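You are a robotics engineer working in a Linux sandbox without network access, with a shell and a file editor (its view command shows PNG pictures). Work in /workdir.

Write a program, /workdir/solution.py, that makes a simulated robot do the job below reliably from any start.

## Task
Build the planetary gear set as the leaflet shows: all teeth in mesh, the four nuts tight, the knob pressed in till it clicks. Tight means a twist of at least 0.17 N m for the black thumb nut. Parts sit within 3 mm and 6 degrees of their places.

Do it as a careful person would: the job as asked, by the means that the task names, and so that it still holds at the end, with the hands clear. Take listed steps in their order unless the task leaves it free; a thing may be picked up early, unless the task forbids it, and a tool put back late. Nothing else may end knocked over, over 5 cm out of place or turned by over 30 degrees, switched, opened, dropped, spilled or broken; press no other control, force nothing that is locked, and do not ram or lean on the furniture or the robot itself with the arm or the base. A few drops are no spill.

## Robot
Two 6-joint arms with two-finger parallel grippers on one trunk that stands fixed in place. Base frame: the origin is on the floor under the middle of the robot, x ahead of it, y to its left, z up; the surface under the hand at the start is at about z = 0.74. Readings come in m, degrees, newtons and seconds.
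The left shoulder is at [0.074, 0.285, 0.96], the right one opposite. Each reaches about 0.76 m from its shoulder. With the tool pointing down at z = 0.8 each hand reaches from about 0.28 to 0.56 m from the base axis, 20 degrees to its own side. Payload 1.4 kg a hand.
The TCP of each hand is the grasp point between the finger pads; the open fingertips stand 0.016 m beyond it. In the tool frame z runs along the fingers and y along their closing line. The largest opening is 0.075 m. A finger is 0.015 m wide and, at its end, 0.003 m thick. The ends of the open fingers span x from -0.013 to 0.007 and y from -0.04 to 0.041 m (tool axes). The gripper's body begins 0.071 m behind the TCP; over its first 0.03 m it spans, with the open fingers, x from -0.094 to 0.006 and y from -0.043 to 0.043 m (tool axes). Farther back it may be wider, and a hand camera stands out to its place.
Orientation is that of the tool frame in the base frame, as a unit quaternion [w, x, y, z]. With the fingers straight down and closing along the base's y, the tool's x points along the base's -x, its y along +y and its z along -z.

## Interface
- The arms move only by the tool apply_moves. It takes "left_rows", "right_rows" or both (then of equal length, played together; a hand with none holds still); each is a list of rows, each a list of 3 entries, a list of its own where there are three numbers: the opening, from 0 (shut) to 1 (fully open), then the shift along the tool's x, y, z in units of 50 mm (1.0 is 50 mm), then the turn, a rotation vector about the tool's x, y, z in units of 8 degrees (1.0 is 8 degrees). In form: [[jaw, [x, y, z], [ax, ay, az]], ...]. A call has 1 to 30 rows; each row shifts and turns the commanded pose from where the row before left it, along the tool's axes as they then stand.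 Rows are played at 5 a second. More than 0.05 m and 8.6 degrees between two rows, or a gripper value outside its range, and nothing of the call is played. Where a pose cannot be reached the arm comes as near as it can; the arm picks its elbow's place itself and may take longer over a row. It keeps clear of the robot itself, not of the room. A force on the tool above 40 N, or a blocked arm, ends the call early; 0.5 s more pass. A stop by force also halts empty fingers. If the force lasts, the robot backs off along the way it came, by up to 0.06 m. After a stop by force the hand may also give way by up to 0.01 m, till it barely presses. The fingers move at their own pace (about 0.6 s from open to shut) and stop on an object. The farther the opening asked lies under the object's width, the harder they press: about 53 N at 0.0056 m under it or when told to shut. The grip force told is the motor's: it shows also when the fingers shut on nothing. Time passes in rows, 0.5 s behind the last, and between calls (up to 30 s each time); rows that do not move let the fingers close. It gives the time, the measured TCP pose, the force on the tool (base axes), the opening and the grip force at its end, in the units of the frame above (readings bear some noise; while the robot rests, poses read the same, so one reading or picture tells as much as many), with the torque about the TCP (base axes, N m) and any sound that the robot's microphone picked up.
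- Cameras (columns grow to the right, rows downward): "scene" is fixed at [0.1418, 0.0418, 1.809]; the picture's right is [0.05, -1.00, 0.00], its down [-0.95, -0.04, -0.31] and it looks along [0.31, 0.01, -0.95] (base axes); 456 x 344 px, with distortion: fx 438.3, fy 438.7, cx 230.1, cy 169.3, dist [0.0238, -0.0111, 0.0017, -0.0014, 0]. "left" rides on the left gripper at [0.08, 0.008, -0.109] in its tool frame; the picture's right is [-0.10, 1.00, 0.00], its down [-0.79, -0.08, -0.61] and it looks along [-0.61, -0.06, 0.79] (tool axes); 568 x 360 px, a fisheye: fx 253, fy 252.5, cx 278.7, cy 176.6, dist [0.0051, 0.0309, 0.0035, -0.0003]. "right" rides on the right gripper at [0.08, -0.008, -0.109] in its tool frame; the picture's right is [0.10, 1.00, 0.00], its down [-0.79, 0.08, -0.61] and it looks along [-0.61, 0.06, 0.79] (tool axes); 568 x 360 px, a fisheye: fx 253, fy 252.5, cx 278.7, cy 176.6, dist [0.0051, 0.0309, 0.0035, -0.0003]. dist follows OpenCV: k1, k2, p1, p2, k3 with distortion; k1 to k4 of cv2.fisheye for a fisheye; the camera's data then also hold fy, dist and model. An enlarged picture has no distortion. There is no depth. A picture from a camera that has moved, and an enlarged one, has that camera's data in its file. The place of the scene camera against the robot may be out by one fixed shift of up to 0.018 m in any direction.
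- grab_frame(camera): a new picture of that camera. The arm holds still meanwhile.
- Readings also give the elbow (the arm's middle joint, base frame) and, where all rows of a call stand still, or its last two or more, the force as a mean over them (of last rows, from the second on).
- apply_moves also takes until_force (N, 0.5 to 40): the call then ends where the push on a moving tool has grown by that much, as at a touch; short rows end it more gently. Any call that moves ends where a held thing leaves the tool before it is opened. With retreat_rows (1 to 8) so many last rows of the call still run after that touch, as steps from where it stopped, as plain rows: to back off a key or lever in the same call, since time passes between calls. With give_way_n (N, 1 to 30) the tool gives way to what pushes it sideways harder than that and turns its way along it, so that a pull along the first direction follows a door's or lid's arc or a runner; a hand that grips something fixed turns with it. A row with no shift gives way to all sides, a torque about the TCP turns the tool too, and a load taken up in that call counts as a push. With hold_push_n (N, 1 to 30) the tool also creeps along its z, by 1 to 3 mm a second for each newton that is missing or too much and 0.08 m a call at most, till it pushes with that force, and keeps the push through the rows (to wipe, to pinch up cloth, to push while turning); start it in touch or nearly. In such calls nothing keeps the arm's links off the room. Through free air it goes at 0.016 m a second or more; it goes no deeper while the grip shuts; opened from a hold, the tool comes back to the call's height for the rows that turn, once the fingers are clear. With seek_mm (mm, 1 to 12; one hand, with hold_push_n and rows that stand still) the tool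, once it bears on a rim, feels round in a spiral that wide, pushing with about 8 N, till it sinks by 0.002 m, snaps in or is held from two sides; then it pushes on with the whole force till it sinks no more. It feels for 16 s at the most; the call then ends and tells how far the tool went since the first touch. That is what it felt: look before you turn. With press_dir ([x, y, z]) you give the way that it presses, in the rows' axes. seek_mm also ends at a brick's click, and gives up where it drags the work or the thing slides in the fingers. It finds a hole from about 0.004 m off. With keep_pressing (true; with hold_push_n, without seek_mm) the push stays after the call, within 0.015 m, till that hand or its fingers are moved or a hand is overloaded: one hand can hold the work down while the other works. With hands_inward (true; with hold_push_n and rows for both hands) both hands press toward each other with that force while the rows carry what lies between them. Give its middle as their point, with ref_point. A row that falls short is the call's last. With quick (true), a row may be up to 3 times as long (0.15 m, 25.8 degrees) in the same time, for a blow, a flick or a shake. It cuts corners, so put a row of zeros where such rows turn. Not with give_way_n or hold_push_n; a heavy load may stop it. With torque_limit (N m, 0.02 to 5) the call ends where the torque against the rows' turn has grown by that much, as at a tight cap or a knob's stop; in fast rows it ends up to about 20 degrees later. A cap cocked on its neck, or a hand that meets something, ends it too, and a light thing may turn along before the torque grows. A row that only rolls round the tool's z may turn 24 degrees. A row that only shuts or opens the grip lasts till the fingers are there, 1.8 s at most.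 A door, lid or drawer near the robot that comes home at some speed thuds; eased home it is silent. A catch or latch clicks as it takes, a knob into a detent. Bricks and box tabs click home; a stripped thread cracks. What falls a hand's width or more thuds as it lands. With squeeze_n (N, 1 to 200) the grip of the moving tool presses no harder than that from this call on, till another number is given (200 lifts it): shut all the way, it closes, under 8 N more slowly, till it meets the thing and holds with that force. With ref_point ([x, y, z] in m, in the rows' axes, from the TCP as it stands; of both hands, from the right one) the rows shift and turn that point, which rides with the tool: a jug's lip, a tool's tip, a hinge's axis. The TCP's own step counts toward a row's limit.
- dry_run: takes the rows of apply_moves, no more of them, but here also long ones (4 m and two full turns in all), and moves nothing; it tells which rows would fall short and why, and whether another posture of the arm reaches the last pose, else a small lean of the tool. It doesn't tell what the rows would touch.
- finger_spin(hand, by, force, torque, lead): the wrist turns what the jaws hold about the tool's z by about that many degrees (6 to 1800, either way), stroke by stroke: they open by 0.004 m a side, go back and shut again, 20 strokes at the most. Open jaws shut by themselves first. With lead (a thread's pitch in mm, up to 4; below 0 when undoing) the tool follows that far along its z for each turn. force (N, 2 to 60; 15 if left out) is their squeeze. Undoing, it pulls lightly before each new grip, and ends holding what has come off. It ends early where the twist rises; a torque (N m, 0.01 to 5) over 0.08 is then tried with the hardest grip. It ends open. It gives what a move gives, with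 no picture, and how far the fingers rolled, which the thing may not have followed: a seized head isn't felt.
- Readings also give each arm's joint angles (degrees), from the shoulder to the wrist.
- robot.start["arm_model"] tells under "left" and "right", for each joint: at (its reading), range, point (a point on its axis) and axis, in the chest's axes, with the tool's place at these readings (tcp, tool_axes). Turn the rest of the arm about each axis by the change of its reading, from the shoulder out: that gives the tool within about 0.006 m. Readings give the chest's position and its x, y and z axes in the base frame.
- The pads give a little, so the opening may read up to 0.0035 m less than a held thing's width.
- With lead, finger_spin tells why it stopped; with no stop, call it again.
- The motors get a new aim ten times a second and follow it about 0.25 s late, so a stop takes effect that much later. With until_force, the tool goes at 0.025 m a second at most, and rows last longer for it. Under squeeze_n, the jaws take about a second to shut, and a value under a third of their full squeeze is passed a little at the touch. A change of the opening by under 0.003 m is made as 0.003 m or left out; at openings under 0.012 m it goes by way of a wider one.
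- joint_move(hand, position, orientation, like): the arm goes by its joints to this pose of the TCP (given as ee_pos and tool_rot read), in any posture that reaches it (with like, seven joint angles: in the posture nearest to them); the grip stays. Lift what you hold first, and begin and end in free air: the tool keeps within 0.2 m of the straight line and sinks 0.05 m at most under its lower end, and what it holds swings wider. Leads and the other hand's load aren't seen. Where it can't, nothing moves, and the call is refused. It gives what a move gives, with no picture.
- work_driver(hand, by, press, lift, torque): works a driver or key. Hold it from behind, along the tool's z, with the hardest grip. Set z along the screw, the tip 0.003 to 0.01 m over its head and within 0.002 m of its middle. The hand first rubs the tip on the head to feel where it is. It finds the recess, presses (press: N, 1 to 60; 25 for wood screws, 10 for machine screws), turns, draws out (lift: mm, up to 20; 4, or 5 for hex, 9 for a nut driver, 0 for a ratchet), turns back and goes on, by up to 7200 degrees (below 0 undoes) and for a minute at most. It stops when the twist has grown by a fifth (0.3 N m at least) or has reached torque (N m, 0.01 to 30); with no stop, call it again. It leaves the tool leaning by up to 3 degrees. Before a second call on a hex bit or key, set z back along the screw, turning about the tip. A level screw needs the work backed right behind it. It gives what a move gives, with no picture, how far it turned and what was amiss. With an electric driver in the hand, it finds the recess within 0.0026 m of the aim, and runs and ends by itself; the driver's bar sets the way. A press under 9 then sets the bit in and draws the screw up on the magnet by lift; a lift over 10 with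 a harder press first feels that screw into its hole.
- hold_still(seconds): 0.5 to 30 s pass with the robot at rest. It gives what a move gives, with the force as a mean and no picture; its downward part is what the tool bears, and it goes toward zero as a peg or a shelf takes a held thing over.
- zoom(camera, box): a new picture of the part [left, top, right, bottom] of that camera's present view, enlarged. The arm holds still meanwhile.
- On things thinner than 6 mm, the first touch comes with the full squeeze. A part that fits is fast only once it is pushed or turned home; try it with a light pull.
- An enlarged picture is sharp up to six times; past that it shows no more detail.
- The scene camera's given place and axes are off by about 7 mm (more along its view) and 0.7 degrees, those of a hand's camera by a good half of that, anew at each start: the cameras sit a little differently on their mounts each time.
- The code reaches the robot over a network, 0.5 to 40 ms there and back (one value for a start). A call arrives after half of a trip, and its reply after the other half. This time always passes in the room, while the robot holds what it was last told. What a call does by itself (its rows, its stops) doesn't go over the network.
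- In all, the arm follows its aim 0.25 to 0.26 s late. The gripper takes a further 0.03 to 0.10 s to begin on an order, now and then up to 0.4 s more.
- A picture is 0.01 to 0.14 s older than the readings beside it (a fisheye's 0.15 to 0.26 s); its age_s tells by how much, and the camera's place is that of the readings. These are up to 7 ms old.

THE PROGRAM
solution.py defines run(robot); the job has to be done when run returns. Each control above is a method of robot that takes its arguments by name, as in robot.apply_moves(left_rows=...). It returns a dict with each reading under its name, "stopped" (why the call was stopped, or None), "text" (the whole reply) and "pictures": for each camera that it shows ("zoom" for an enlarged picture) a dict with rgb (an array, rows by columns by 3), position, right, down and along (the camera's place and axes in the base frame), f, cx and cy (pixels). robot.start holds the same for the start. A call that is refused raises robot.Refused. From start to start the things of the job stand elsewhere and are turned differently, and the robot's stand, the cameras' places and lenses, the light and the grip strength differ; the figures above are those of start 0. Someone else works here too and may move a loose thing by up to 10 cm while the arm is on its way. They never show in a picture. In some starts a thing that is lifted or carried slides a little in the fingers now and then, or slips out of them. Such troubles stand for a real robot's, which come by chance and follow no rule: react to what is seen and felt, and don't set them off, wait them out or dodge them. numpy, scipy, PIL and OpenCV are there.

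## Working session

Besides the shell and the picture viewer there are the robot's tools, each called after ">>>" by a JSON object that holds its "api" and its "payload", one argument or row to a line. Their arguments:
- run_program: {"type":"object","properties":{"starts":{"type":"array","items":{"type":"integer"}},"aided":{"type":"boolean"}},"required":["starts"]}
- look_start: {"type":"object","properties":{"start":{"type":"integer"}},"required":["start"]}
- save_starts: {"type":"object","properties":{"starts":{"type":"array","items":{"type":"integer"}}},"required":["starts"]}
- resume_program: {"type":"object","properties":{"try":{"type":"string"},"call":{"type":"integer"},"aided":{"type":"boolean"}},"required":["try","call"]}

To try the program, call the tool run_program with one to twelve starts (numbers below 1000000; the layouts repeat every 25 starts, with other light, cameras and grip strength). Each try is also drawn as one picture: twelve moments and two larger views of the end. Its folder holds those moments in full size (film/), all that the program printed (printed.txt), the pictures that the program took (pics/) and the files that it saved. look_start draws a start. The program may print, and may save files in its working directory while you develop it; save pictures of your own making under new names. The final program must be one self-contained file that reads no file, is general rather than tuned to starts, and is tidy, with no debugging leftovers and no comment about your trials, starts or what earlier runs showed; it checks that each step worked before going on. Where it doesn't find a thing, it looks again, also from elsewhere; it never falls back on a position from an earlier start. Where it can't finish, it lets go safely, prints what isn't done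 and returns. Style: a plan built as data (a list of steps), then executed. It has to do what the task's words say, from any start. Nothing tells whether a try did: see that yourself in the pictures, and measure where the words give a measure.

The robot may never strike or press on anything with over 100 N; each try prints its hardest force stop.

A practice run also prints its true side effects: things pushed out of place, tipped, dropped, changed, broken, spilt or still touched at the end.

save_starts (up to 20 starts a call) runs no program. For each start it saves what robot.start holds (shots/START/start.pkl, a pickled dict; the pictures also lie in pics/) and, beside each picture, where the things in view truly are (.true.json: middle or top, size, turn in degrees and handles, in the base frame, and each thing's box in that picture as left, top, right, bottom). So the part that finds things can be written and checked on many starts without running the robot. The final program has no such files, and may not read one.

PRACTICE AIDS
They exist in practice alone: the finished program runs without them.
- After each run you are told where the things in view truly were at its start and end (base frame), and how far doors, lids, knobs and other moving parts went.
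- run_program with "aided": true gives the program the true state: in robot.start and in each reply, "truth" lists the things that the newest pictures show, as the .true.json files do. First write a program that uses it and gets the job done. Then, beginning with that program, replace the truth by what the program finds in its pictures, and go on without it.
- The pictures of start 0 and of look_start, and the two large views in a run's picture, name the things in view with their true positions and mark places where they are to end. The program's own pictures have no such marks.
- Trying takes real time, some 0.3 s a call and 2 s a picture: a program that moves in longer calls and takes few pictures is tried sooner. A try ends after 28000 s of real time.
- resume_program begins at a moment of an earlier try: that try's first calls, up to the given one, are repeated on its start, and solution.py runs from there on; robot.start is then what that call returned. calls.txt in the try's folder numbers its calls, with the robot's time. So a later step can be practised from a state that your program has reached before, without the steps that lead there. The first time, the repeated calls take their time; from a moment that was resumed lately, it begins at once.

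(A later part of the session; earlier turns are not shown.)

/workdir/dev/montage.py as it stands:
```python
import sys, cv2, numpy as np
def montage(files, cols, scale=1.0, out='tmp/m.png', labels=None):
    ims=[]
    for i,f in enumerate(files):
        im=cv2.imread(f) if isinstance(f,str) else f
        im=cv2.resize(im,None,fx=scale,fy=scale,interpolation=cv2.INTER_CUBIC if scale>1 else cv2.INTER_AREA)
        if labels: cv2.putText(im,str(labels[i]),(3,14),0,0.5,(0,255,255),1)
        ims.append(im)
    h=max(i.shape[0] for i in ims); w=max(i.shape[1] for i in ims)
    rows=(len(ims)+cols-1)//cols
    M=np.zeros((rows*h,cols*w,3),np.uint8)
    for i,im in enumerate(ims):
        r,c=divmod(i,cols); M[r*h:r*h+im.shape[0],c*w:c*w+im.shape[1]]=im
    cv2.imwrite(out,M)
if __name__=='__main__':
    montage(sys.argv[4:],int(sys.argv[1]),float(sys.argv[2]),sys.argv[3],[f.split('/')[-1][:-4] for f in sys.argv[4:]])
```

```bash
cd /workdir; ls -R runs/004_start0; cat runs/004_start0/calls.txt; head -c 6000 runs/004_start0/printed.txt; python3 dev/montage.py 3 1.3 tmp/m.png $(ls runs/004_start0/pics/*zoom*.png | head -7)
```

```text
runs/004_start0:
calls.txt
film
film.png
pics
printed.txt
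solution.py

runs/004_start0/film:
00_0s.png
01_0s.png
02_0s.png
03_0s.png
04_0s.png
05_0s.png
06_1s.png
07_1s.png
08_1s.png
09_1s.png
10_1s.png
11_1s.png

runs/004_start0/pics:
000_left.json
000_left.png
000_right.json
000_right.png
000_scene.json
000_scene.png
002_zoom.json
002_zoom.png
003_zoom.json
003_zoom.png
004_zoom.json
004_zoom.png
005_zoom.json
005_zoom.png
006_zoom.json
006_zoom.png
007_zoom.json
007_zoom.png
008_zoom.json
008_zoom.png
009_zoom.json
009_zoom.png
010_zoom.json
010_zoom.png
011_zoom.json
011_zoom.png
012_zoom.json
012_zoom.png
1 1.1 s apply_moves
2 1.1 s zoom
3 1.1 s zoom
4 1.2 s zoom
5 1.2 s zoom
6 1.2 s zoom
7 1.2 s zoom
8 1.2 s zoom
9 1.2 s zoom
10 1.2 s zoom
11 1.2 s zoom
12 1.3 s zoom
dict_keys(['stopped', 'text', 't', 'left_ee_pos', 'left_tool_rot', 'left_contact_force', 'left_torque', 'left_grip_width', 'left_finger_force', 'left_joint angles', 'left_elbow', 'right_ee_pos', 'right_tool_rot', 'right_contact_force', 'right_torque', 'right_grip_width', 'right_finger_force', 'right_joint angles', 'right_elbow', 'chest position', 'chest axes', 'truth', 'pictures', 'arm_model'])
[{'name': 'gear base', 'centre': [0.513, -0.01, 0.769], 'size': [0.15, 0.15, 0.059], 'yaw': -9.0, 'tilt': 0, 'foot_top_z': [0.74, 0.799]}, {'name': 'ring gear', 'centre': [0.421, 0.398, 0.754], 'size': [0.132, 0.132, 0.016], 'yaw': -142.0, 'tilt': 0, 'foot_top_z': [0.746, 0.762]}, {'name': 'sun gear', 'centre': [0.508, 0.169, 0.758], 'size': [0.041, 0.041, 0.024], 'yaw': 133.0, 'tilt': 0, 'foot_top_z': [0.746, 0.77]}, {'name': 'cross bridge', 'centre': [0.527, 0.249, 0.751], 'size': [0.073, 0.073, 0.01], 'yaw': 91.0, 'tilt': 0, 'foot_top_z': [0.746, 0.756]}, {'name': 'brass bushing', 'centre': [0.497, -0.128, 0.759], 'size': [0.012, 0.012, 0.026], 'yaw': 106.0, 'tilt':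 0, 'foot_top_z': [0.746, 0.772]}, {'name': 'planet gear', 'centre': [0.555, -0.162, 0.758], 'size': [0.041, 0.041, 0.024], 'yaw': -90.0, 'tilt': 0, 'foot_top_z': [0.746, 0.77]}, {'name': 'brass bushing', 'centre': [0.598, -0.144, 0.753], 'size': [0.012, 0.012, 0.026], 'yaw': 33.0, 'tilt': 0, 'foot_top_z': [0.74, 0.766]}, {'name': 'planet gear', 'centre': [0.582, -0.223, 0.758], 'size': [0.041, 0.041, 0.024], 'yaw': -21.0, 'tilt': 0, 'foot_top_z': [0.746, 0.77]}, {'name': 'brass bushing', 'centre': [0.524, -0.392, 0.759], 'size': [0.012, 0.012, 0.026], 'yaw': -174.0, 'tilt': 0, 'foot_top_z': [0.746, 0.772]}, {'name': 'planet gear', 'centre': [0.586, -0.298, 0.758], 'size': [0.041, 0.041, 0.024], 'yaw': -154.0, 'tilt': 0, 'foot_top_z': [0.746, 0.77]}, {'name': 'brass bushing', 'centre': [0.479, -0.219, 0.759], 'size': [0.012, 0.012, 0.026], 'yaw': 120.0, 'tilt': 0, 'foot_top_z': [0.746, 0.772]}, {'name': 'planet gear', 'centre': [0.569, -0.369, 0.758], 'size': [0.041, 0.041, 0.024], 'yaw': 11.0, 'tilt': 0, 'foot_top_z': [0.746, 0.77]}, {'name': 'black thumb nut', 'centre': [0.459, -0.157, 0.753], 'size': [0.024, 0.024, 0.015], 'yaw': 65.0, 'tilt': 0, 'foot_top_z': [0.746, 0.761]}, {'name': 'black thumb nut', 'centre': [0.444, -0.276, 0.753], 'size': [0.024, 0.024, 0.015], 'yaw': 93.0, 'tilt': 0, 'foot_top_z': [0.746, 0.761]}, {'name': 'black thumb nut', 'centre': [0.497, -0.271, 0.753], 'size': [0.024, 0.024, 0.015], 'yaw': -51.0, 'tilt': 0, 'foot_top_z': [0.746, 0.761]}, {'name': 'black thumb nut', 'centre': [0.481, -0.429, 0.75], 'size': [0.024, 0.024, 0.015], 'yaw': 123.0, 'tilt': 29, 'foot_top_z': [0.736, 0.764]}]
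t: 1.1
left_ee_pos: [0.2746, 0.1648, 0.9906]
left_tool_rot: [0.008, 0.0, 1.0, 0.001]
left_contact_force: [1.6, -0.6, 0.4]
left_torque: [0.03, -0.01, 0.03]
left_grip_width: 0.075
left_finger_force: 0.0
left_joint angles: [27.9, 3.6, 0.0, 98.3, 77.3, 90.5, 27.9]
left_elbow: [0.092, 0.283, 1.223]
right_ee_pos: [0.3056, -0.2507, 1.0124]
right_tool_rot: [0.003, -0.001, 1.0, -0.001]
right_contact_force: [0.1, 0.1, 0.2]
right_torque: [0.01, -0.01, 0.01]
right_grip_width: 0.075
right_finger_force: 0.2
right_joint angles: [9.8, 4.9, 0.0, 92.1, 82.8, 90.2, 9.7]
right_elbow: [0.102, -0.2928, 1.2229]
left joints allow a turn about the tool's z of: [150.0, -90.0]
chest position: [0.0001, -0.0, 0.9599]
chest axes: [[1.0, 0.0, 0.0], [0.0, 1.0, 0.0], [0.0, 0.0, 1.0]]
dict_keys(['stopped', 'text', 't', 'left_ee_pos', 'left_tool_rot', 'left_contact_force', 'left_torque', 'left_grip_width', 'left_finger_force', 'left_joint angles', 'left_elbow', 'right_ee_pos', 'right_tool_rot', 'right_contact_force', 'right_torque', 'right_grip_width', 'right_finger_force', 'right_joint angles', 'right_elbow', "left joints allow a turn about the tool's z of", 'chest position', 'chest axes', 'truth', 'pictures'])
{}
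[140, 0, 335, 125] {'position': array([0.1418, 0.0418, 1.809 ]), 'right': array([ 0.0457, -0.999 ,  0.    ]), 'down': array([-0.951 , -0.0435, -0.306 ]), 'along': array([ 0.3057,  0.014 , -0.952 ]), 'f': 1026.3, 'cx': 210.4, 'cy': 410.6, 'age_s': 0.085, 'rgb': (347, 456, 3)}
[145, 10, 240, 65] {'position': array([0.1418, 0.0418, 1.809 ]), 'right': array([ 0.0457, -0.999 ,  0.    ]), 'down': array([-0.951 , -0.0435, -0.306 ]), 'along': array([ 0.3057,  0.014 , -0.952 ]), 'f': 2107.2, 'cx': 407.9, 'cy': 805.8, 'age_s': 0.095, 'rgb': (347, 456, 3)}
[235, 5, 330, 60] {'position': array([0.1418, 0.0418, 1.809 ]), 'right': array([ 0.0457, -0.999 ,  0.    ]), 'down': array([-0.951 , -0.0435, -0.306 ]), 'along': array([ 0.3057,  0.014 , -0.952 ]), 'f': 2105.3, 'cx': -23.9, 'cy': 829.2, 'age_s': 0.072, 'rgb': (347, 456, 3)}
[150, 42, 240, 90] {'position': array([0.1418, 0.0418, 1.809 ]), 'right': array([ 0.0457, -0.999 ,  0.    ]), 'down': array([-0.951 , -0.0435, -0.306 ]), 'along': array([ 0.3057,  0.014 , -0.952 ]), 'f': 2225.2, 'cx': 405.6, 'cy': 696.9, 'age_s': 0.092, 'rgb': (347, 456, 3)}
[235, 38, 330, 85] {'position': array([0.1418, 0.0418, 1.809 ]), 'right': array([ 0.0457, -0.999 ,  0.    ]), 'down': array([-0.951 , -0.0435, -0.306 ]), 'along': array([ 0.3057,  0.014 , -0.952 ]), 'f': 2105.3, 'cx': -23.9, 'cy': 690.6, 'age_s': 0.102, 'rgb': (347, 456, 3)}
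[165, 78, 235, 120] {'position': array([0.1418, 0.0418, 1.809 ]), 'right': array([ 0.0457, -0.999 ,  0.    ]), 'down': array([-0.951 , -0.0435, -0.306 ]), 'along': array([ 0.3057,  0.014 , -0.952 ]), 'f': 2855.1, 'cx': 423.6, 'cy': 630.6, 'age_s': 0.078, 'rgb': (347, 456, 3)}
[245, 72, 315, 115] {'position': array([0.1418, 0.0418, 1.809 ]), 'right': array([ 0.0457, -0.999 ,  0.    ]), 'down': array([-0.951 , -0.0435, -0.306 ]), 'along': array([ 0.3057,  0.014 , -0.952 ]), 'f': 2855.1, 'cx': -97.4, 'cy': 666.6, 'age_s': 0.098, 'rgb': (347, 456, 3)}
[215, 125, 295, 200] {'position': array([0.1418, 0.0418, 1.809 ]), 'right': array([ 0.0457, -0.999 ,  0.    ]), 'down': array([-0.951 , -0.0435, -0
```

View /workdir/tmp/m.png

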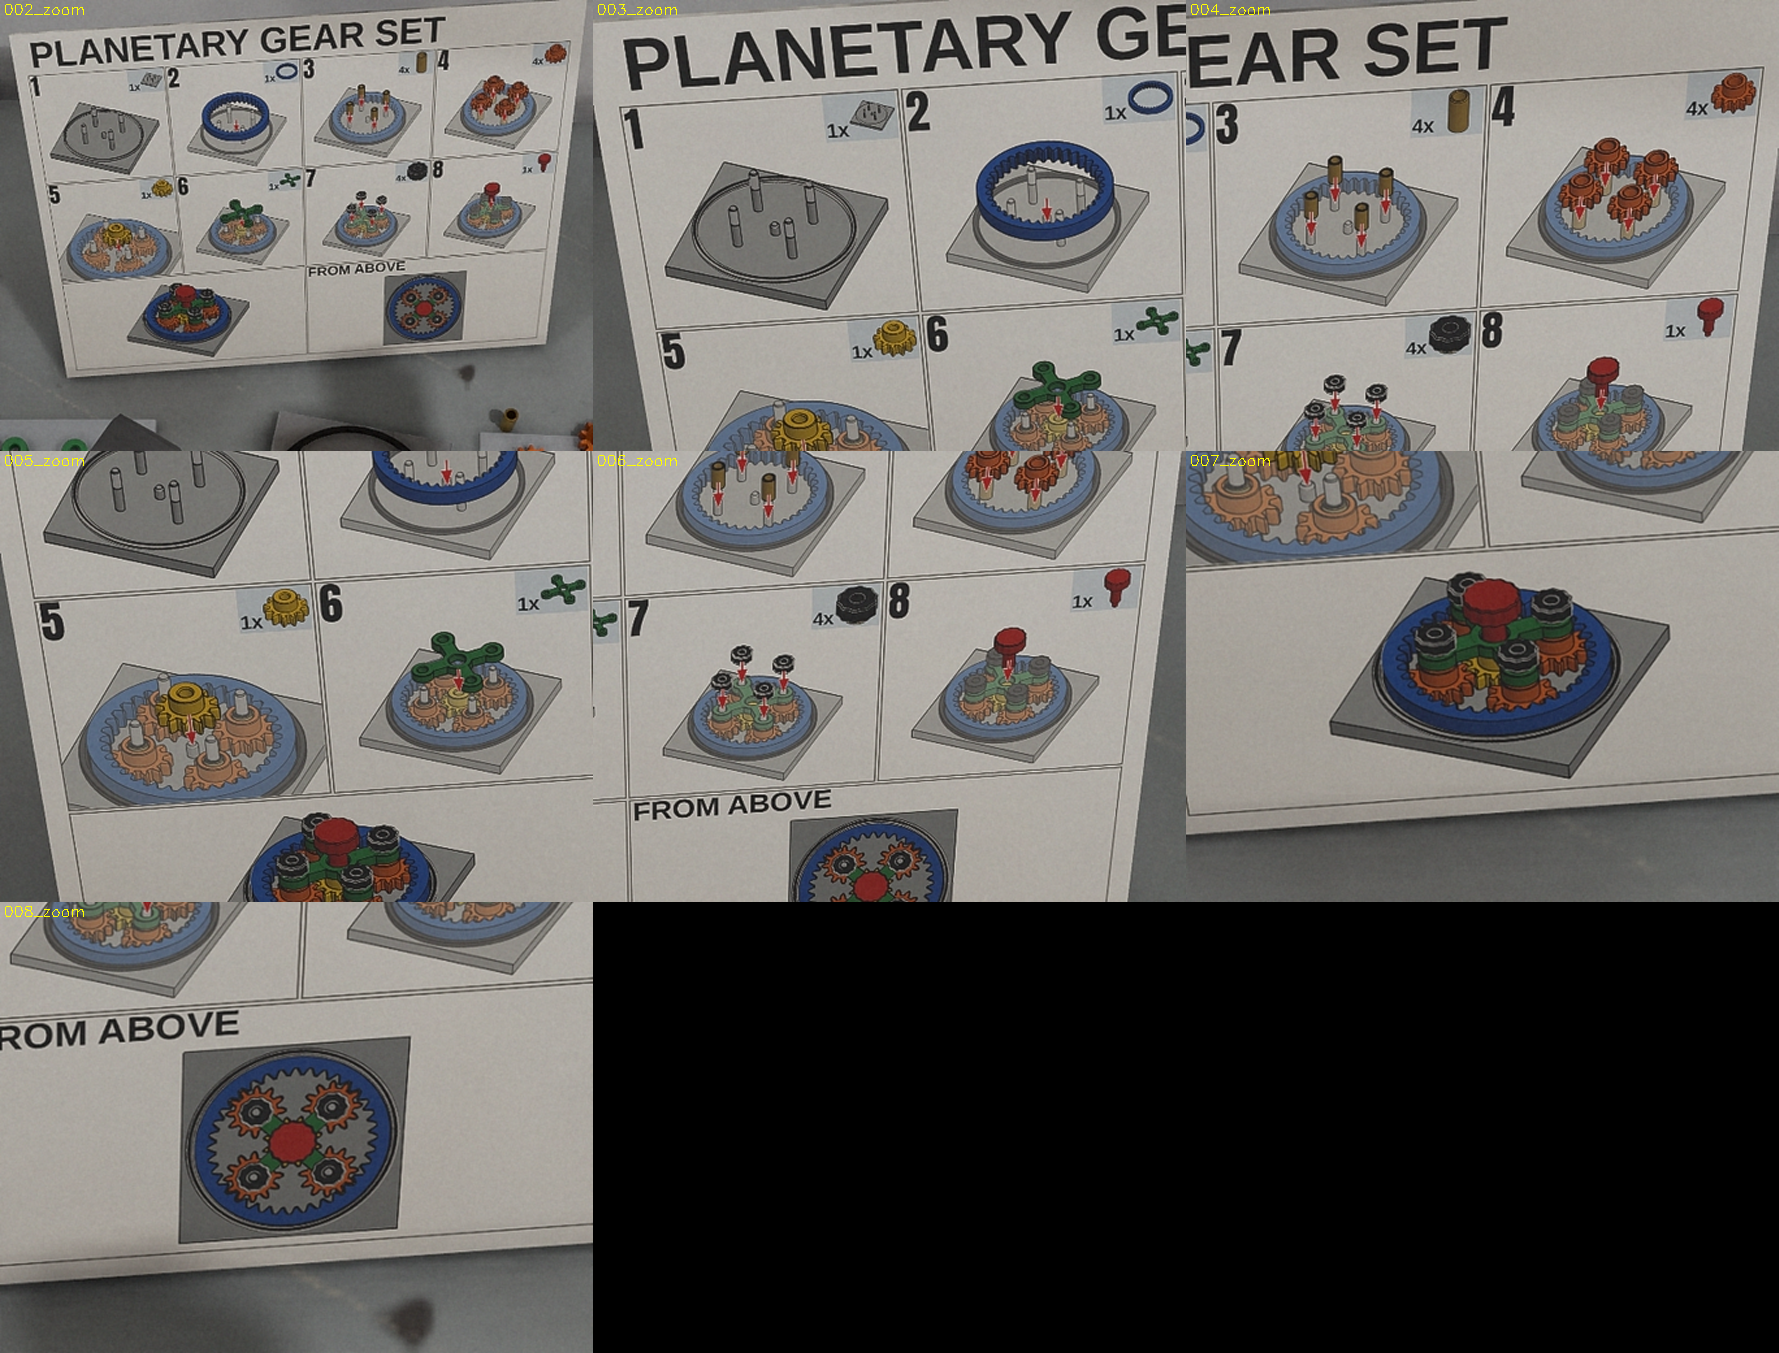

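View /workdir/runs/004_start0/film.png

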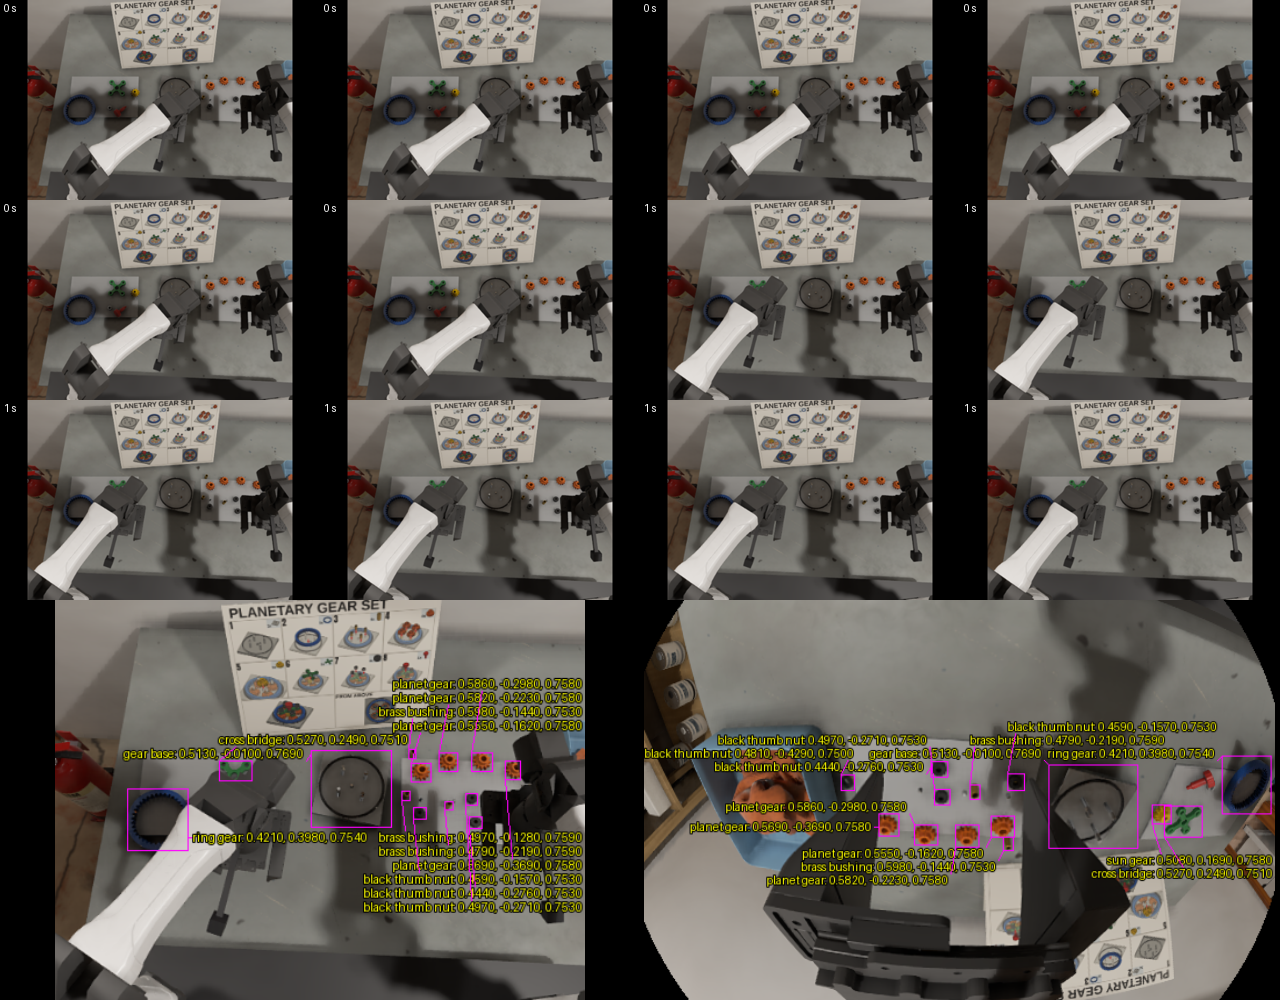

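```bash
cd /workdir; python3 dev/montage.py 2 1.6 tmp/m.png $(ls runs/004_start0/pics/*zoom*.png | tail -4)
python3 - <<'E'
import json, pickle, numpy as np
for i in range(25):
    seen={}
    for c in ['scene','left','right']:
        for t in json.load(open(f'/workdir/shots/{i}/pics/000_{c}.true.json'))['things']:
            seen[(t['name'],tuple(t['centre']))]=t
    d=pickle.load(open(f'/workdir/shots/{i}/start.pkl','rb'))
    T=list(seen.values())
    g=lambda n:[t for t in T if t['name']==n]
    print(i,len(T),'base',g('gear base')[0]['centre'][:2],g('gear base')[0]['yaw'],'ring',g('ring gear')[0]['centre'][:2],'sun',g('sun gear')[0]['centre'][:2],'br',g('cross bridge')[0]['centre'][:2],'cam',d['pictures']['scene']['position'].round(2))
    print('     odd:',[(t['name'].split()[-1],t['centre'],t['tilt']) for t in T if t['tilt']!=0 or t['foot_top_z'][0]<0.745 and t['name']!='gear base'], set(t['name'] for t in T)-{'gear base','ring gear','sun gear','cross bridge','brass bushing','planet gear','black thumb nut'})
    sm=np.array([t['centre'] for t in T if t['name'] in('brass bushing','planet gear','black thumb nut')])
    print('     small x',sm[:,0].min(),sm[:,0].max(),'y',sm[:,1].min(),sm[:,1].max(), 'L',d['left_ee_pos'],'R',d['right_ee_pos'], 'chest',d['chest position'])
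E
```

```text
0 16 base [0.513, -0.01] -9.0 ring [0.421, 0.398] sun [0.508, 0.169] br [0.527, 0.249] cam [0.14 0.04 1.81]
     odd: [('bushing', [0.598, -0.144, 0.753], 0), ('nut', [0.481, -0.429, 0.75], 29)] set()
     small x 0.444 0.598 y -0.429 -0.128 L [0.2724, 0.032, 0.9626] R [0.3057, -0.2506, 1.0124] chest [0.0001, -0.0, 0.9599]
1 16 base [0.525, 0.148] 57.0 ring [0.503, 0.563] sun [0.456, 0.337] br [0.507, 0.42] cam [ 0.09 -0.46  1.68]
     odd: [('gear', [0.596, -0.013, 0.757], 15), ('bushing', [0.547, -0.278, 0.753], 0), ('nut', [0.597, -0.23, 0.75], 40), ('nut', [0.418, -0.279, 0.75], 28)] set()
     small x 0.418 0.597 y -0.279 0.019 L [0.3101, 0.1211, 0.9618] R [0.2699, -0.4566, 0.9598] chest [-0.0001, 0.0, 0.9599]
2 16 base [0.484, 0.109] -88.0 ring [0.481, 0.494] sun [0.439, 0.279] br [0.575, 0.303] cam [0.12 0.96 1.15]
     odd: [] set()
     small x 0.428 0.565 y -0.311 -0.021 L [0.3102, 0.1192, 0.9606] R [0.3253, -0.2222, 0.9603] chest [0.0002, 0.0, 0.9601]
3 16 base [0.485, 0.043] -86.0 ring [0.509, 0.467] sun [0.439, 0.21] br [0.56, 0.263] cam [ 0.05 -0.02  1.86]
     odd: [('bushing', [0.609, -0.292, 0.746], 90)] set()
     small x 0.426 0.609 y -0.356 -0.073 L [0.2846, 0.431, 1.0035] R [0.2913, -0.562, 0.9622] chest [-0.0002, -0.0001, 0.9601]
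4 16 base [0.54, 0.092] -84.0 ring [0.47, 0.506] sun [0.404, 0.278] br [0.493, 0.34] cam [0.16 0.22 1.86]
     odd: [('bushing', [0.392, -0.321, 0.753], 0), ('nut', [0.449, -0.329, 0.748], 7)] set()
     small x 0.392 0.584 y -0.329 -0.032 L [0.3138, 0.1122, 0.9622] R [0.2575, -0.4719, 1.007] chest [-0.0002, -0.0002, 0.96]
5 16 base [0.5, 0.0] -90.0 ring [0.52, 0.386] sun [0.449, 0.131] br [0.535, 0.2] cam [0.05 0.8  1.19]
     odd: [('bushing', [0.516, -0.098, 0.746], 90), ('nut', [0.487, -0.439, 0.751], 90), ('nut', [0.405, -0.429, 0.748], 7)] set()
     small x 0.405 0.582 y -0.439 -0.098 L [0.273, 0.0193, 0.9617] R [0.295, -0.2623, 0.9595] chest [-0.0, 0.0001, 0.9602]
6 16 base [0.528, 0.113] -87.0 ring [0.463, 0.461] sun [0.41, 0.225] br [0.537, 0.295] cam [0.1  0.96 1.13]
     odd: [('bushing', [0.476, -0.329, 0.753], 0), ('nut', [0.44, -0.011, 0.75], 26)] set()
     small x 0.421 0.587 y -0.329 -0.011 L [0.3514, 0.1817, 0.9608] R [0.3558, -0.1715, 0.9606] chest [0.0, 0.0001, 0.96]
7 16 base [0.543, 0.102] -84.0 ring [0.501, 0.522] sun [0.404, 0.23] br [0.558, 0.304] cam [ 0.11 -0.46  1.7 ]
     odd: [('gear', [0.501, 0.522, 0.753], 5), ('bushing', [0.491, -0.013, 0.753], 0)] set()
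     small x 0.429 0.568 y -0.325 -0.013 L [0.3195, 0.0933, 0.9621] R [0.2577, -0.4655, 1.0162] chest [0.0001, -0.0, 0.9601]
8 16 base [0.54, 0.116] -89.0 ring [0.426, 0.434] sun [0.414, 0.267] br [0.547, 0.296] cam [ 0.21 -0.56  1.63]
     odd: [('gear', [0.572, -0.015, 0.757], 17), ('nut', [0.424, -0.013, 0.75], 40)] set()
     small x 0.422 0.583 y -0.316 -0.013 L [0.2962, 0.1545, 1.0192] R [0.2627, -0.464, 0.9602] chest [0.0, -0.0, 0.9599]
9 16 base [0.495, 0.123] -90.0 ring [0.571, 0.453] sun [0.446, 0.245] br [0.545, 0.304] cam [0.06 0.84 1.22]
     odd: [('gear', [0.561, -0.014, 0.757], 16), ('bushing', [0.408, -0.329, 0.753], 0)] set()
     small x 0.408 0.568 y -0.329 -0.014 L [0.3165, 0.11, 0.9608] R [0.344, -0.1934, 0.9599] chest [0.0, -0.0, 0.9599]
10 16 base [0.585, 0.05] -90.0 ring [0.542, 0.428] sun [0.499, 0.201] br [0.595, 0.253] cam [0.19 0.25 1.83]
     odd: [('gear', [0.602, -0.066, 0.757], 18), ('gear', [0.645, -0.373, 0.756], 13), ('nut', [0.488, -0.05, 0.751], 90), ('nut', [0.511, -0.377, 0.75], 36)] set()
     small x 0.473 0.645 y -0.377 -0.05 L [0.2885, 0.4229, 0.959] R [0.2304, -0.5002, 0.9592] chest [-0.0001, 0.0, 0.9601]
11 16 base [0.506, 0.098] -90.0 ring [0.547, 0.517] sun [0.447, 0.211] br [0.537, 0.295] cam [ 0.11 -0.05  1.86]
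     odd: [('gear', [0.547, 0.517, 0.753], 4), ('gear', [0.447, 0.211, 0.756], 14), ('bushing', [0.397, -0.015, 0.753], 0), ('gear', [0.586, -0.212, 0.757], 18)] set()
     small x 0.397 0.586 y -0.324 -0.015 L [0.324, 0.0853, 0.9605] R [0.2501, -0.4794, 0.9916] chest [-0.0002, -0.0, 0.96]
12 16 base [0.54, 0.113] -6.0 ring [0.548, 0.491] sun [0.403, 0.279] br [0.573, 0.338] cam [ 0.2  -0.25  1.83]
     odd: [('gear', [0.403, 0.279, 0.756], 12), ('gear', [0.601, -0.059, 0.756], 13), ('bushing', [0.543, -0.013, 0.753], 0), ('nut', [0.566, -0.327, 0.75], 42)] set()
     small x 0.422 0.601 y -0.327 -0.013 L [0.3231, 0.0786, 0.9624] R [0.2531, -0.4769, 0.9843] chest [-0.0002, 0.0, 0.9598]
13 16 base [0.517, 0.093] -91.0 ring [0.526, 0.442] sun [0.504, 0.221] br [0.563, 0.31] cam [0.2  0.   1.85]
     odd: [('bushing', [0.493, -0.011, 0.753], 0)] set()
     small x 0.431 0.568 y -0.32 -0.011 L [0.304, 0.1393, 0.9608] R [0.2564, -0.4731, 0.991] chest [-0.0001, 0.0001, 0.96]
14 16 base [0.496, 0.119] -93.0 ring [0.486, 0.486] sun [0.426, 0.258] br [0.557, 0.314] cam [0.16 0.15 1.85]
     odd: [('bushing', [0.408, -0.011, 0.753], 0)] set()
     small x 0.408 0.576 y -0.311 -0.011 L [0.3131, 0.1083, 0.9606] R [0.2649, -0.4639, 0.9976] chest [0.0001, -0.0, 0.9599]
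15 16 base [0.544, 0.139] -98.0 ring [0.509, 0.558] sun [0.444, 0.353] br [0.555, 0.346] cam [0.03 0.98 1.09]
     odd: [('gear', [0.444, 0.353, 0.757], 16), ('nut', [0.467, -0.279, 0.748], 7)] set()
     small x 0.467 0.635 y -0.279 0.027 L [0.2625, 0.4554, 1.022] R [0.2929, -0.1593, 1.0159] chest [-0.0001, 0.0, 0.9599]
16 16 base [0.506, 0.158] -102.0 ring [0.548, 0.496] sun [0.443, 0.351] br [0.537, 0.345] cam [ 0.02 -0.2   2.17]
     odd: [('bushing', [0.601, -0.255, 0.746], 90), ('nut', [0.413, 0.037, 0.75], 42)] set()
     small x 0.413 0.601 y -0.255 0.037 L [0.3021, 0.1423, 0.9608] R [0.2658, -0.4601, 0.9583] chest [0.0002, 0.0, 0.9601]
17 16 base [0.512, 0.099] -78.0 ring [0.427, 0.482] sun [0.591, 0.456] br [0.537, 0.313] cam [0.15 0.17 1.85]
     odd: [('gear', [0.591, 0.456, 0.757], 16), ('bushing', [0.532, -0.344, 0.746], 90), ('gear', [0.595, -0.321, 0.756], 14), ('nut', [0.495, -0.329, 0.748], 7)] set()
     small x 0.433 0.595 y -0.344 -0.025 L [0.3042, 0.138, 1.0127] R [0.2567, -0.4713, 0.958] chest [-0.0, -0.0001, 0.9601]
18 16 base [0.551, 0.039] 4.0 ring [0.423, 0.403] sun [0.451, 0.174] br [0.571, 0.249] cam [0.21 0.31 1.77]
     odd: [('bushing', [0.584, -0.063, 0.753], 0), ('gear', [0.595, -0.347, 0.757], 17)] set()
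     small x 0.433 0.595 y -0.367 -0.063 L [0.2792, 0.4374, 0.9589] R [0.3574, -0.2333, 0.9617] chest [0.0001, 0.0002, 0.9598]
19 16 base [0.481, 0.01] -94.0 ring [0.552, 0.417] sun [0.424, 0.185] br [0.508, 0.226] cam [0.11 0.14 1.82]
     odd: [('gear', [0.552, 0.417, 0.753], 4), ('bushing', [0.402, -0.113, 0.753], 0), ('bushing', [0.459, -0.44, 0.746], 90), ('gear', [0.595, -0.399, 0.757], 17)] set()
     small x 0.402 0.595 y -0.44 -0.113 L [0.2712, 0.0377, 0.9613] R [0.2263, -0.4984, 1.0081] chest [-0.0001, 0.0002, 0.9599]
20 16 base [0.523, 0.09] -88.0 ring [0.472, 0.508] sun [0.404, 0.225] br [0.55, 0.337] cam [-0.12  0.02  2.15]
     odd: [('gear', [0.404, 0.225, 0.756], 14), ('gear', [0.595, -0.054, 0.757], 17), ('nut', [0.421, -0.345, 0.751], 90)] set()
     small x 0.421 0.595 y -0.345 -0.022 L [0.3061, 0.1298, 0.9614] R [0.2563, -0.4665, 1.0109] chest [-0.0001, 0.0001, 0.9598]
21 16 base [0.523, 0.118] -92.0 ring [0.554, 0.48] sun [0.419, 0.239] br [0.537, 0.295] cam [0.04 0.88 1.19]
     odd: [('gear', [0.58, -0.01, 0.756], 13), ('bushing', [0.49, -0.014, 0.753], 0), ('gear', [0.6, -0.207, 0.756], 13), ('gear', [0.593, -0.319, 0.756], 14), ('nut', [0.437, -0.33, 0.75], 24)] set()
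     small x 0.428 0.6 y -0.33 -0.01 L [0.3023, 0.1394, 0.9607] R [0.2643, -0.4638, 0.9588] chest [-0.0001, -0.0001, 0.9598]
22 16 base [0.515, 0.119] -92.0 ring [0.442, 0.446] sun [0.443, 0.263] br [0.578, 0.318] cam [0.   0.22 2.13]
     odd: [('gear', [0.423, -0.01, 0.756], 13), ('nut', [0.52, -0.01, 0.748], 7)] set()
     small x 0.421 0.589 y -0.292 -0.01 L [0.3151, 0.108, 0.9611] R [0.2606, -0.4668, 0.9595] chest [-0.0, 0.0001, 0.96]
23 16 base [0.5, 0.05] -90.0 ring [0.587, 0.457] sun [0.44, 0.188] br [0.555, 0.301] cam [ 0.11 -0.52  1.68]
     odd: [('gear', [0.587, 0.457, 0.753], 4), ('gear', [0.441, -0.076, 0.757], 15), ('nut', [0.598, -0.11, 0.748], 7), ('nut', [0.592, -0.061, 0.747], 0)] set()
     small x 0.441 0.598 y -0.379 -0.061 L [0.2846, 0.4304, 1.0112] R [0.2364, -0.4938, 0.9595] chest [-0.0001, 0.0, 0.9601]
24 16 base [0.551, 0.061] -4.0 ring [0.617, 0.417] sun [0.476, 0.383] br [0.51, 0.261] cam [0.16 0.21 1.77]
     odd: [('gear', [0.643, -0.201, 0.756], 13), ('bushing', [0.448, -0.379, 0.753], 0)] set()
     small x 0.448 0.643 y -0.379 -0.065 L [0.3071, 0.1254, 1.0004] R [0.3644, -0.2089, 0.9614] chest [-0.0, -0.0002, 0.96]
```

View /workdir/tmp/m.png

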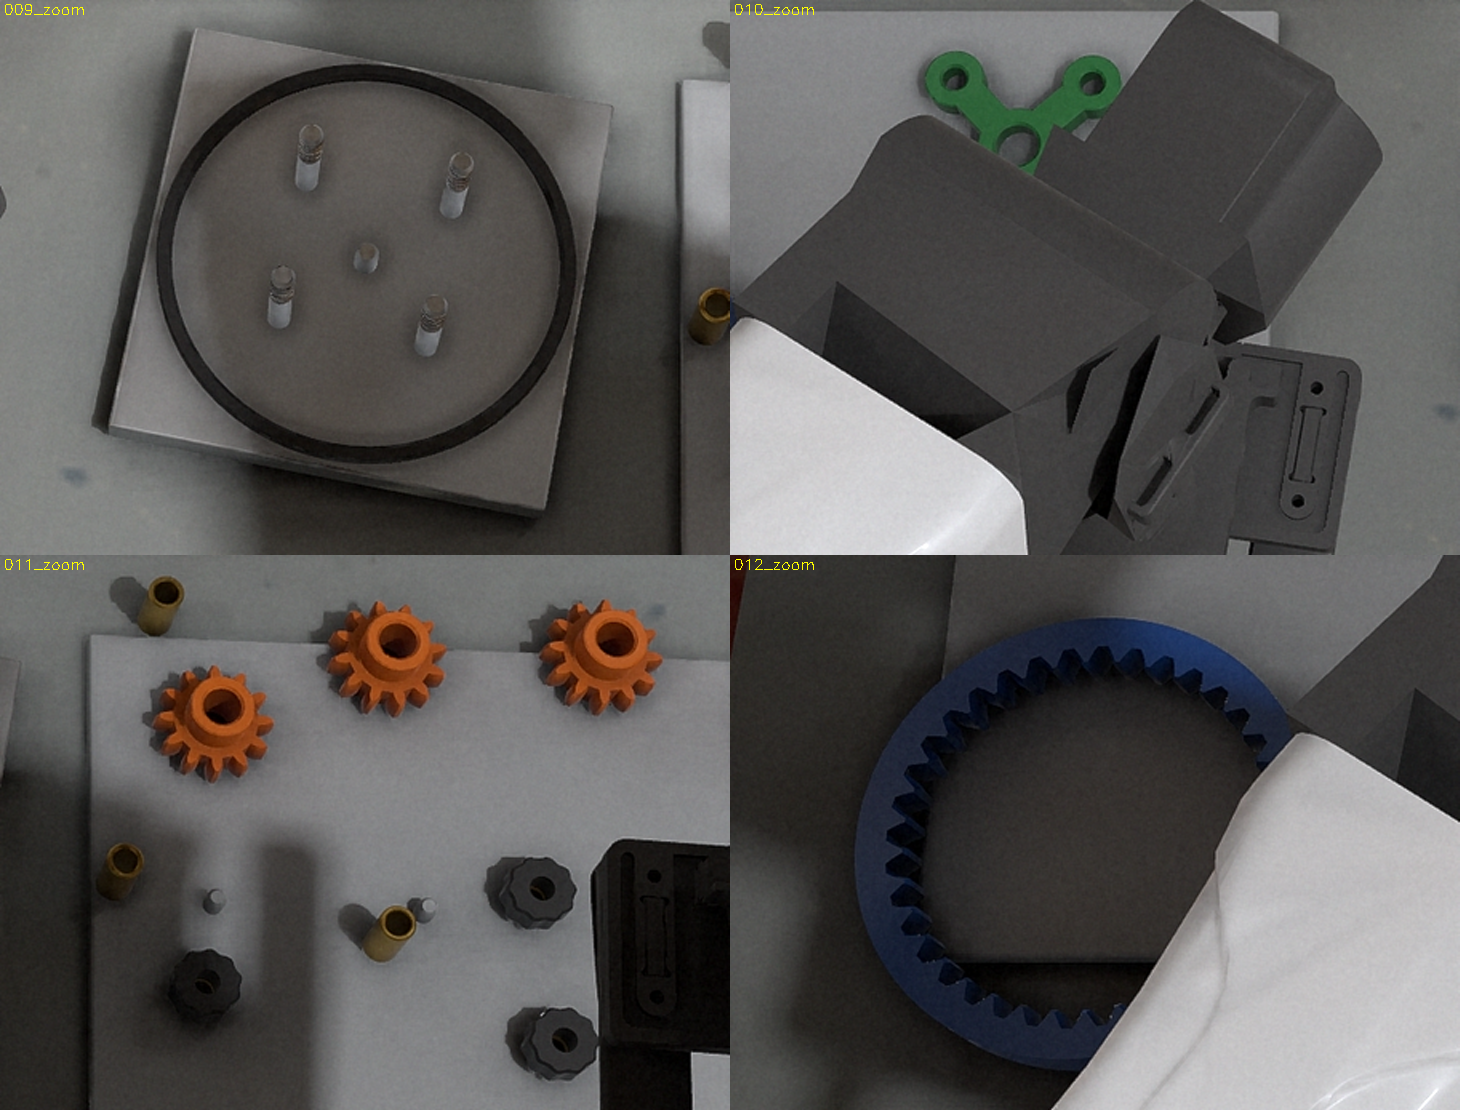

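```bash
cd /workdir
cat > dev/kin.py <<'E'
import numpy as np
from scipy.spatial.transform import Rotation as Rot
def rotv(v): return Rot.from_rotvec(v).as_matrix()
def logr(R): return Rot.from_matrix(R).as_rotvec()
def pose(R,p):
    T=np.eye(4); T[:3,:3]=R; T[:3,3]=p; return T
def quat2R(q): return Rot.from_quat([q[1],q[2],q[3],q[0]]).as_matrix()
class Kin:
    def __init__(s,m,chest=(0,0,0.96)):
        idx=[0,1,3,4,5,6]
        s.at=np.radians(np.array(m['at'])[idx]); s.rng=np.radians(np.array(m['range'])[idx])
        s.pt=np.array(m['point'])[idx]+chest; s.ax=np.array(m['axis'])[idx]; s.ax/=np.linalg.norm(s.ax,axis=1)[:,None]
        u,_,v=np.linalg.svd(np.array(m['tool_axes']).T)
        s.T0=pose(u@v,np.array(m['tcp'])+chest)
    def fk(s,q,jac=False):
        T=np.eye(4); A=[];P=[]
        for i in range(6):
            A.append(T[:3,:3]@s.ax[i]); P.append(T[:3,:3]@s.pt[i]+T[:3,3])
            R=rotv(s.ax[i]*(q[i]-s.at[i])); T=T@pose(R,s.pt[i]-R@s.pt[i])
        T=T@s.T0
        if not jac: return T
        A=np.array(A);P=np.array(P)
        return T,np.vstack([np.cross(A,T[:3,3]-P).T,A.T])
    def ik(s,T,q,n=60):
        q=np.array(q,float)
        for _ in range(n):
            F,J=s.fk(q,True)
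            e=np.r_[T[:3,3]-F[:3,3],logr(T[:3,:3]@F[:3,:3].T)]
            if np.abs(e).max()<1e-7: break
            dq=J.T@np.linalg.solve(J@J.T+1e-6*np.eye(6),e)
            q+=dq*min(1,0.3/max(np.abs(dq).max(),1e-9))
        return q,np.abs(e).max()
E
python3 - <<'E'
import sys,pickle; sys.path.insert(0,'/workdir/dev')
from kin import *
np.set_printoptions(precision=4,suppress=True,linewidth=150)
for st in (0,1,7):
  d=pickle.load(open(f'/workdir/shots/{st}/start.pkl','rb'))
  for h in('left','right'):
    k=Kin(d['arm_model'][h])
    q=np.radians([0,0,90,0,90,0])
    T,J=k.fk(q,True); print(h,T[:3,3],T[:3,:3].round(3).tolist())
    # axes at this posture
    Tt=np.eye(4)
    for i in range(6):
        print('   ',Tt[:3,:3]@k.ax[i],Tt[:3,:3]@k.pt[i]+Tt[:3,3]) if st==0 else None
        R=rotv(k.ax[i]*(q[i]-k.at[i])); Tt=Tt@pose(R,k.pt[i]-R@k.pt[i])
E
```

```text
left [0.5652 0.3    1.2401] [[0.0, 0.0, 1.0], [0.0, 1.0, -0.0], [-1.0, 0.0, 0.0]]
    [ 0.  0. -1.] [0.06   0.3    0.9191]
    [0.0001 1.     0.    ] [0.08 0.3  0.96]
    [0.0001 1.     0.    ] [0.08   0.2999 1.224 ]
    [ 0.0001  1.     -0.    ] [0.325 0.3   1.284]
    [-0.0002  0.      1.    ] [0.399  0.3    1.3235]
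    [-1.      0.     -0.0002] [0.4343 0.3    1.284 ]
right [ 0.5653 -0.3     1.2401] [[-0.0, -0.0, 1.0], [-0.0, 1.0, 0.0], [-1.0, -0.0, -0.0]]
    [0. 0. 1.] [ 0.06   -0.3     0.9191]
    [-0.  1.  0.] [ 0.08 -0.3   0.96]
    [-0.  1. -0.] [ 0.08   -0.3     1.2241]
    [-0.  1. -0.] [ 0.325 -0.3    1.284]
    [ 0.  0. -1.] [ 0.3991 -0.3     1.3235]
    [ 1.  0. -0.] [ 0.4343 -0.3     1.2841]
left [0.5653 0.3001 1.2401] [[0.0, 0.0, 1.0], [-0.0, 1.0, -0.0], [-1.0, -0.0, 0.0]]
right [ 0.5652 -0.2999  1.2399] [[-0.0, -0.0, 1.0], [-0.0, 1.0, 0.0], [-1.0, -0.0, -0.0]]
left [0.5653 0.3    1.24  ] [[0.0, -0.0, 1.0], [0.0, 1.0, 0.0], [-1.0, 0.0, 0.0]]
right [ 0.5654 -0.3001  1.24  ] [[0.0, 0.0, 1.0], [-0.0, 1.0, -0.0], [-1.0, -0.0, 0.0]]
```

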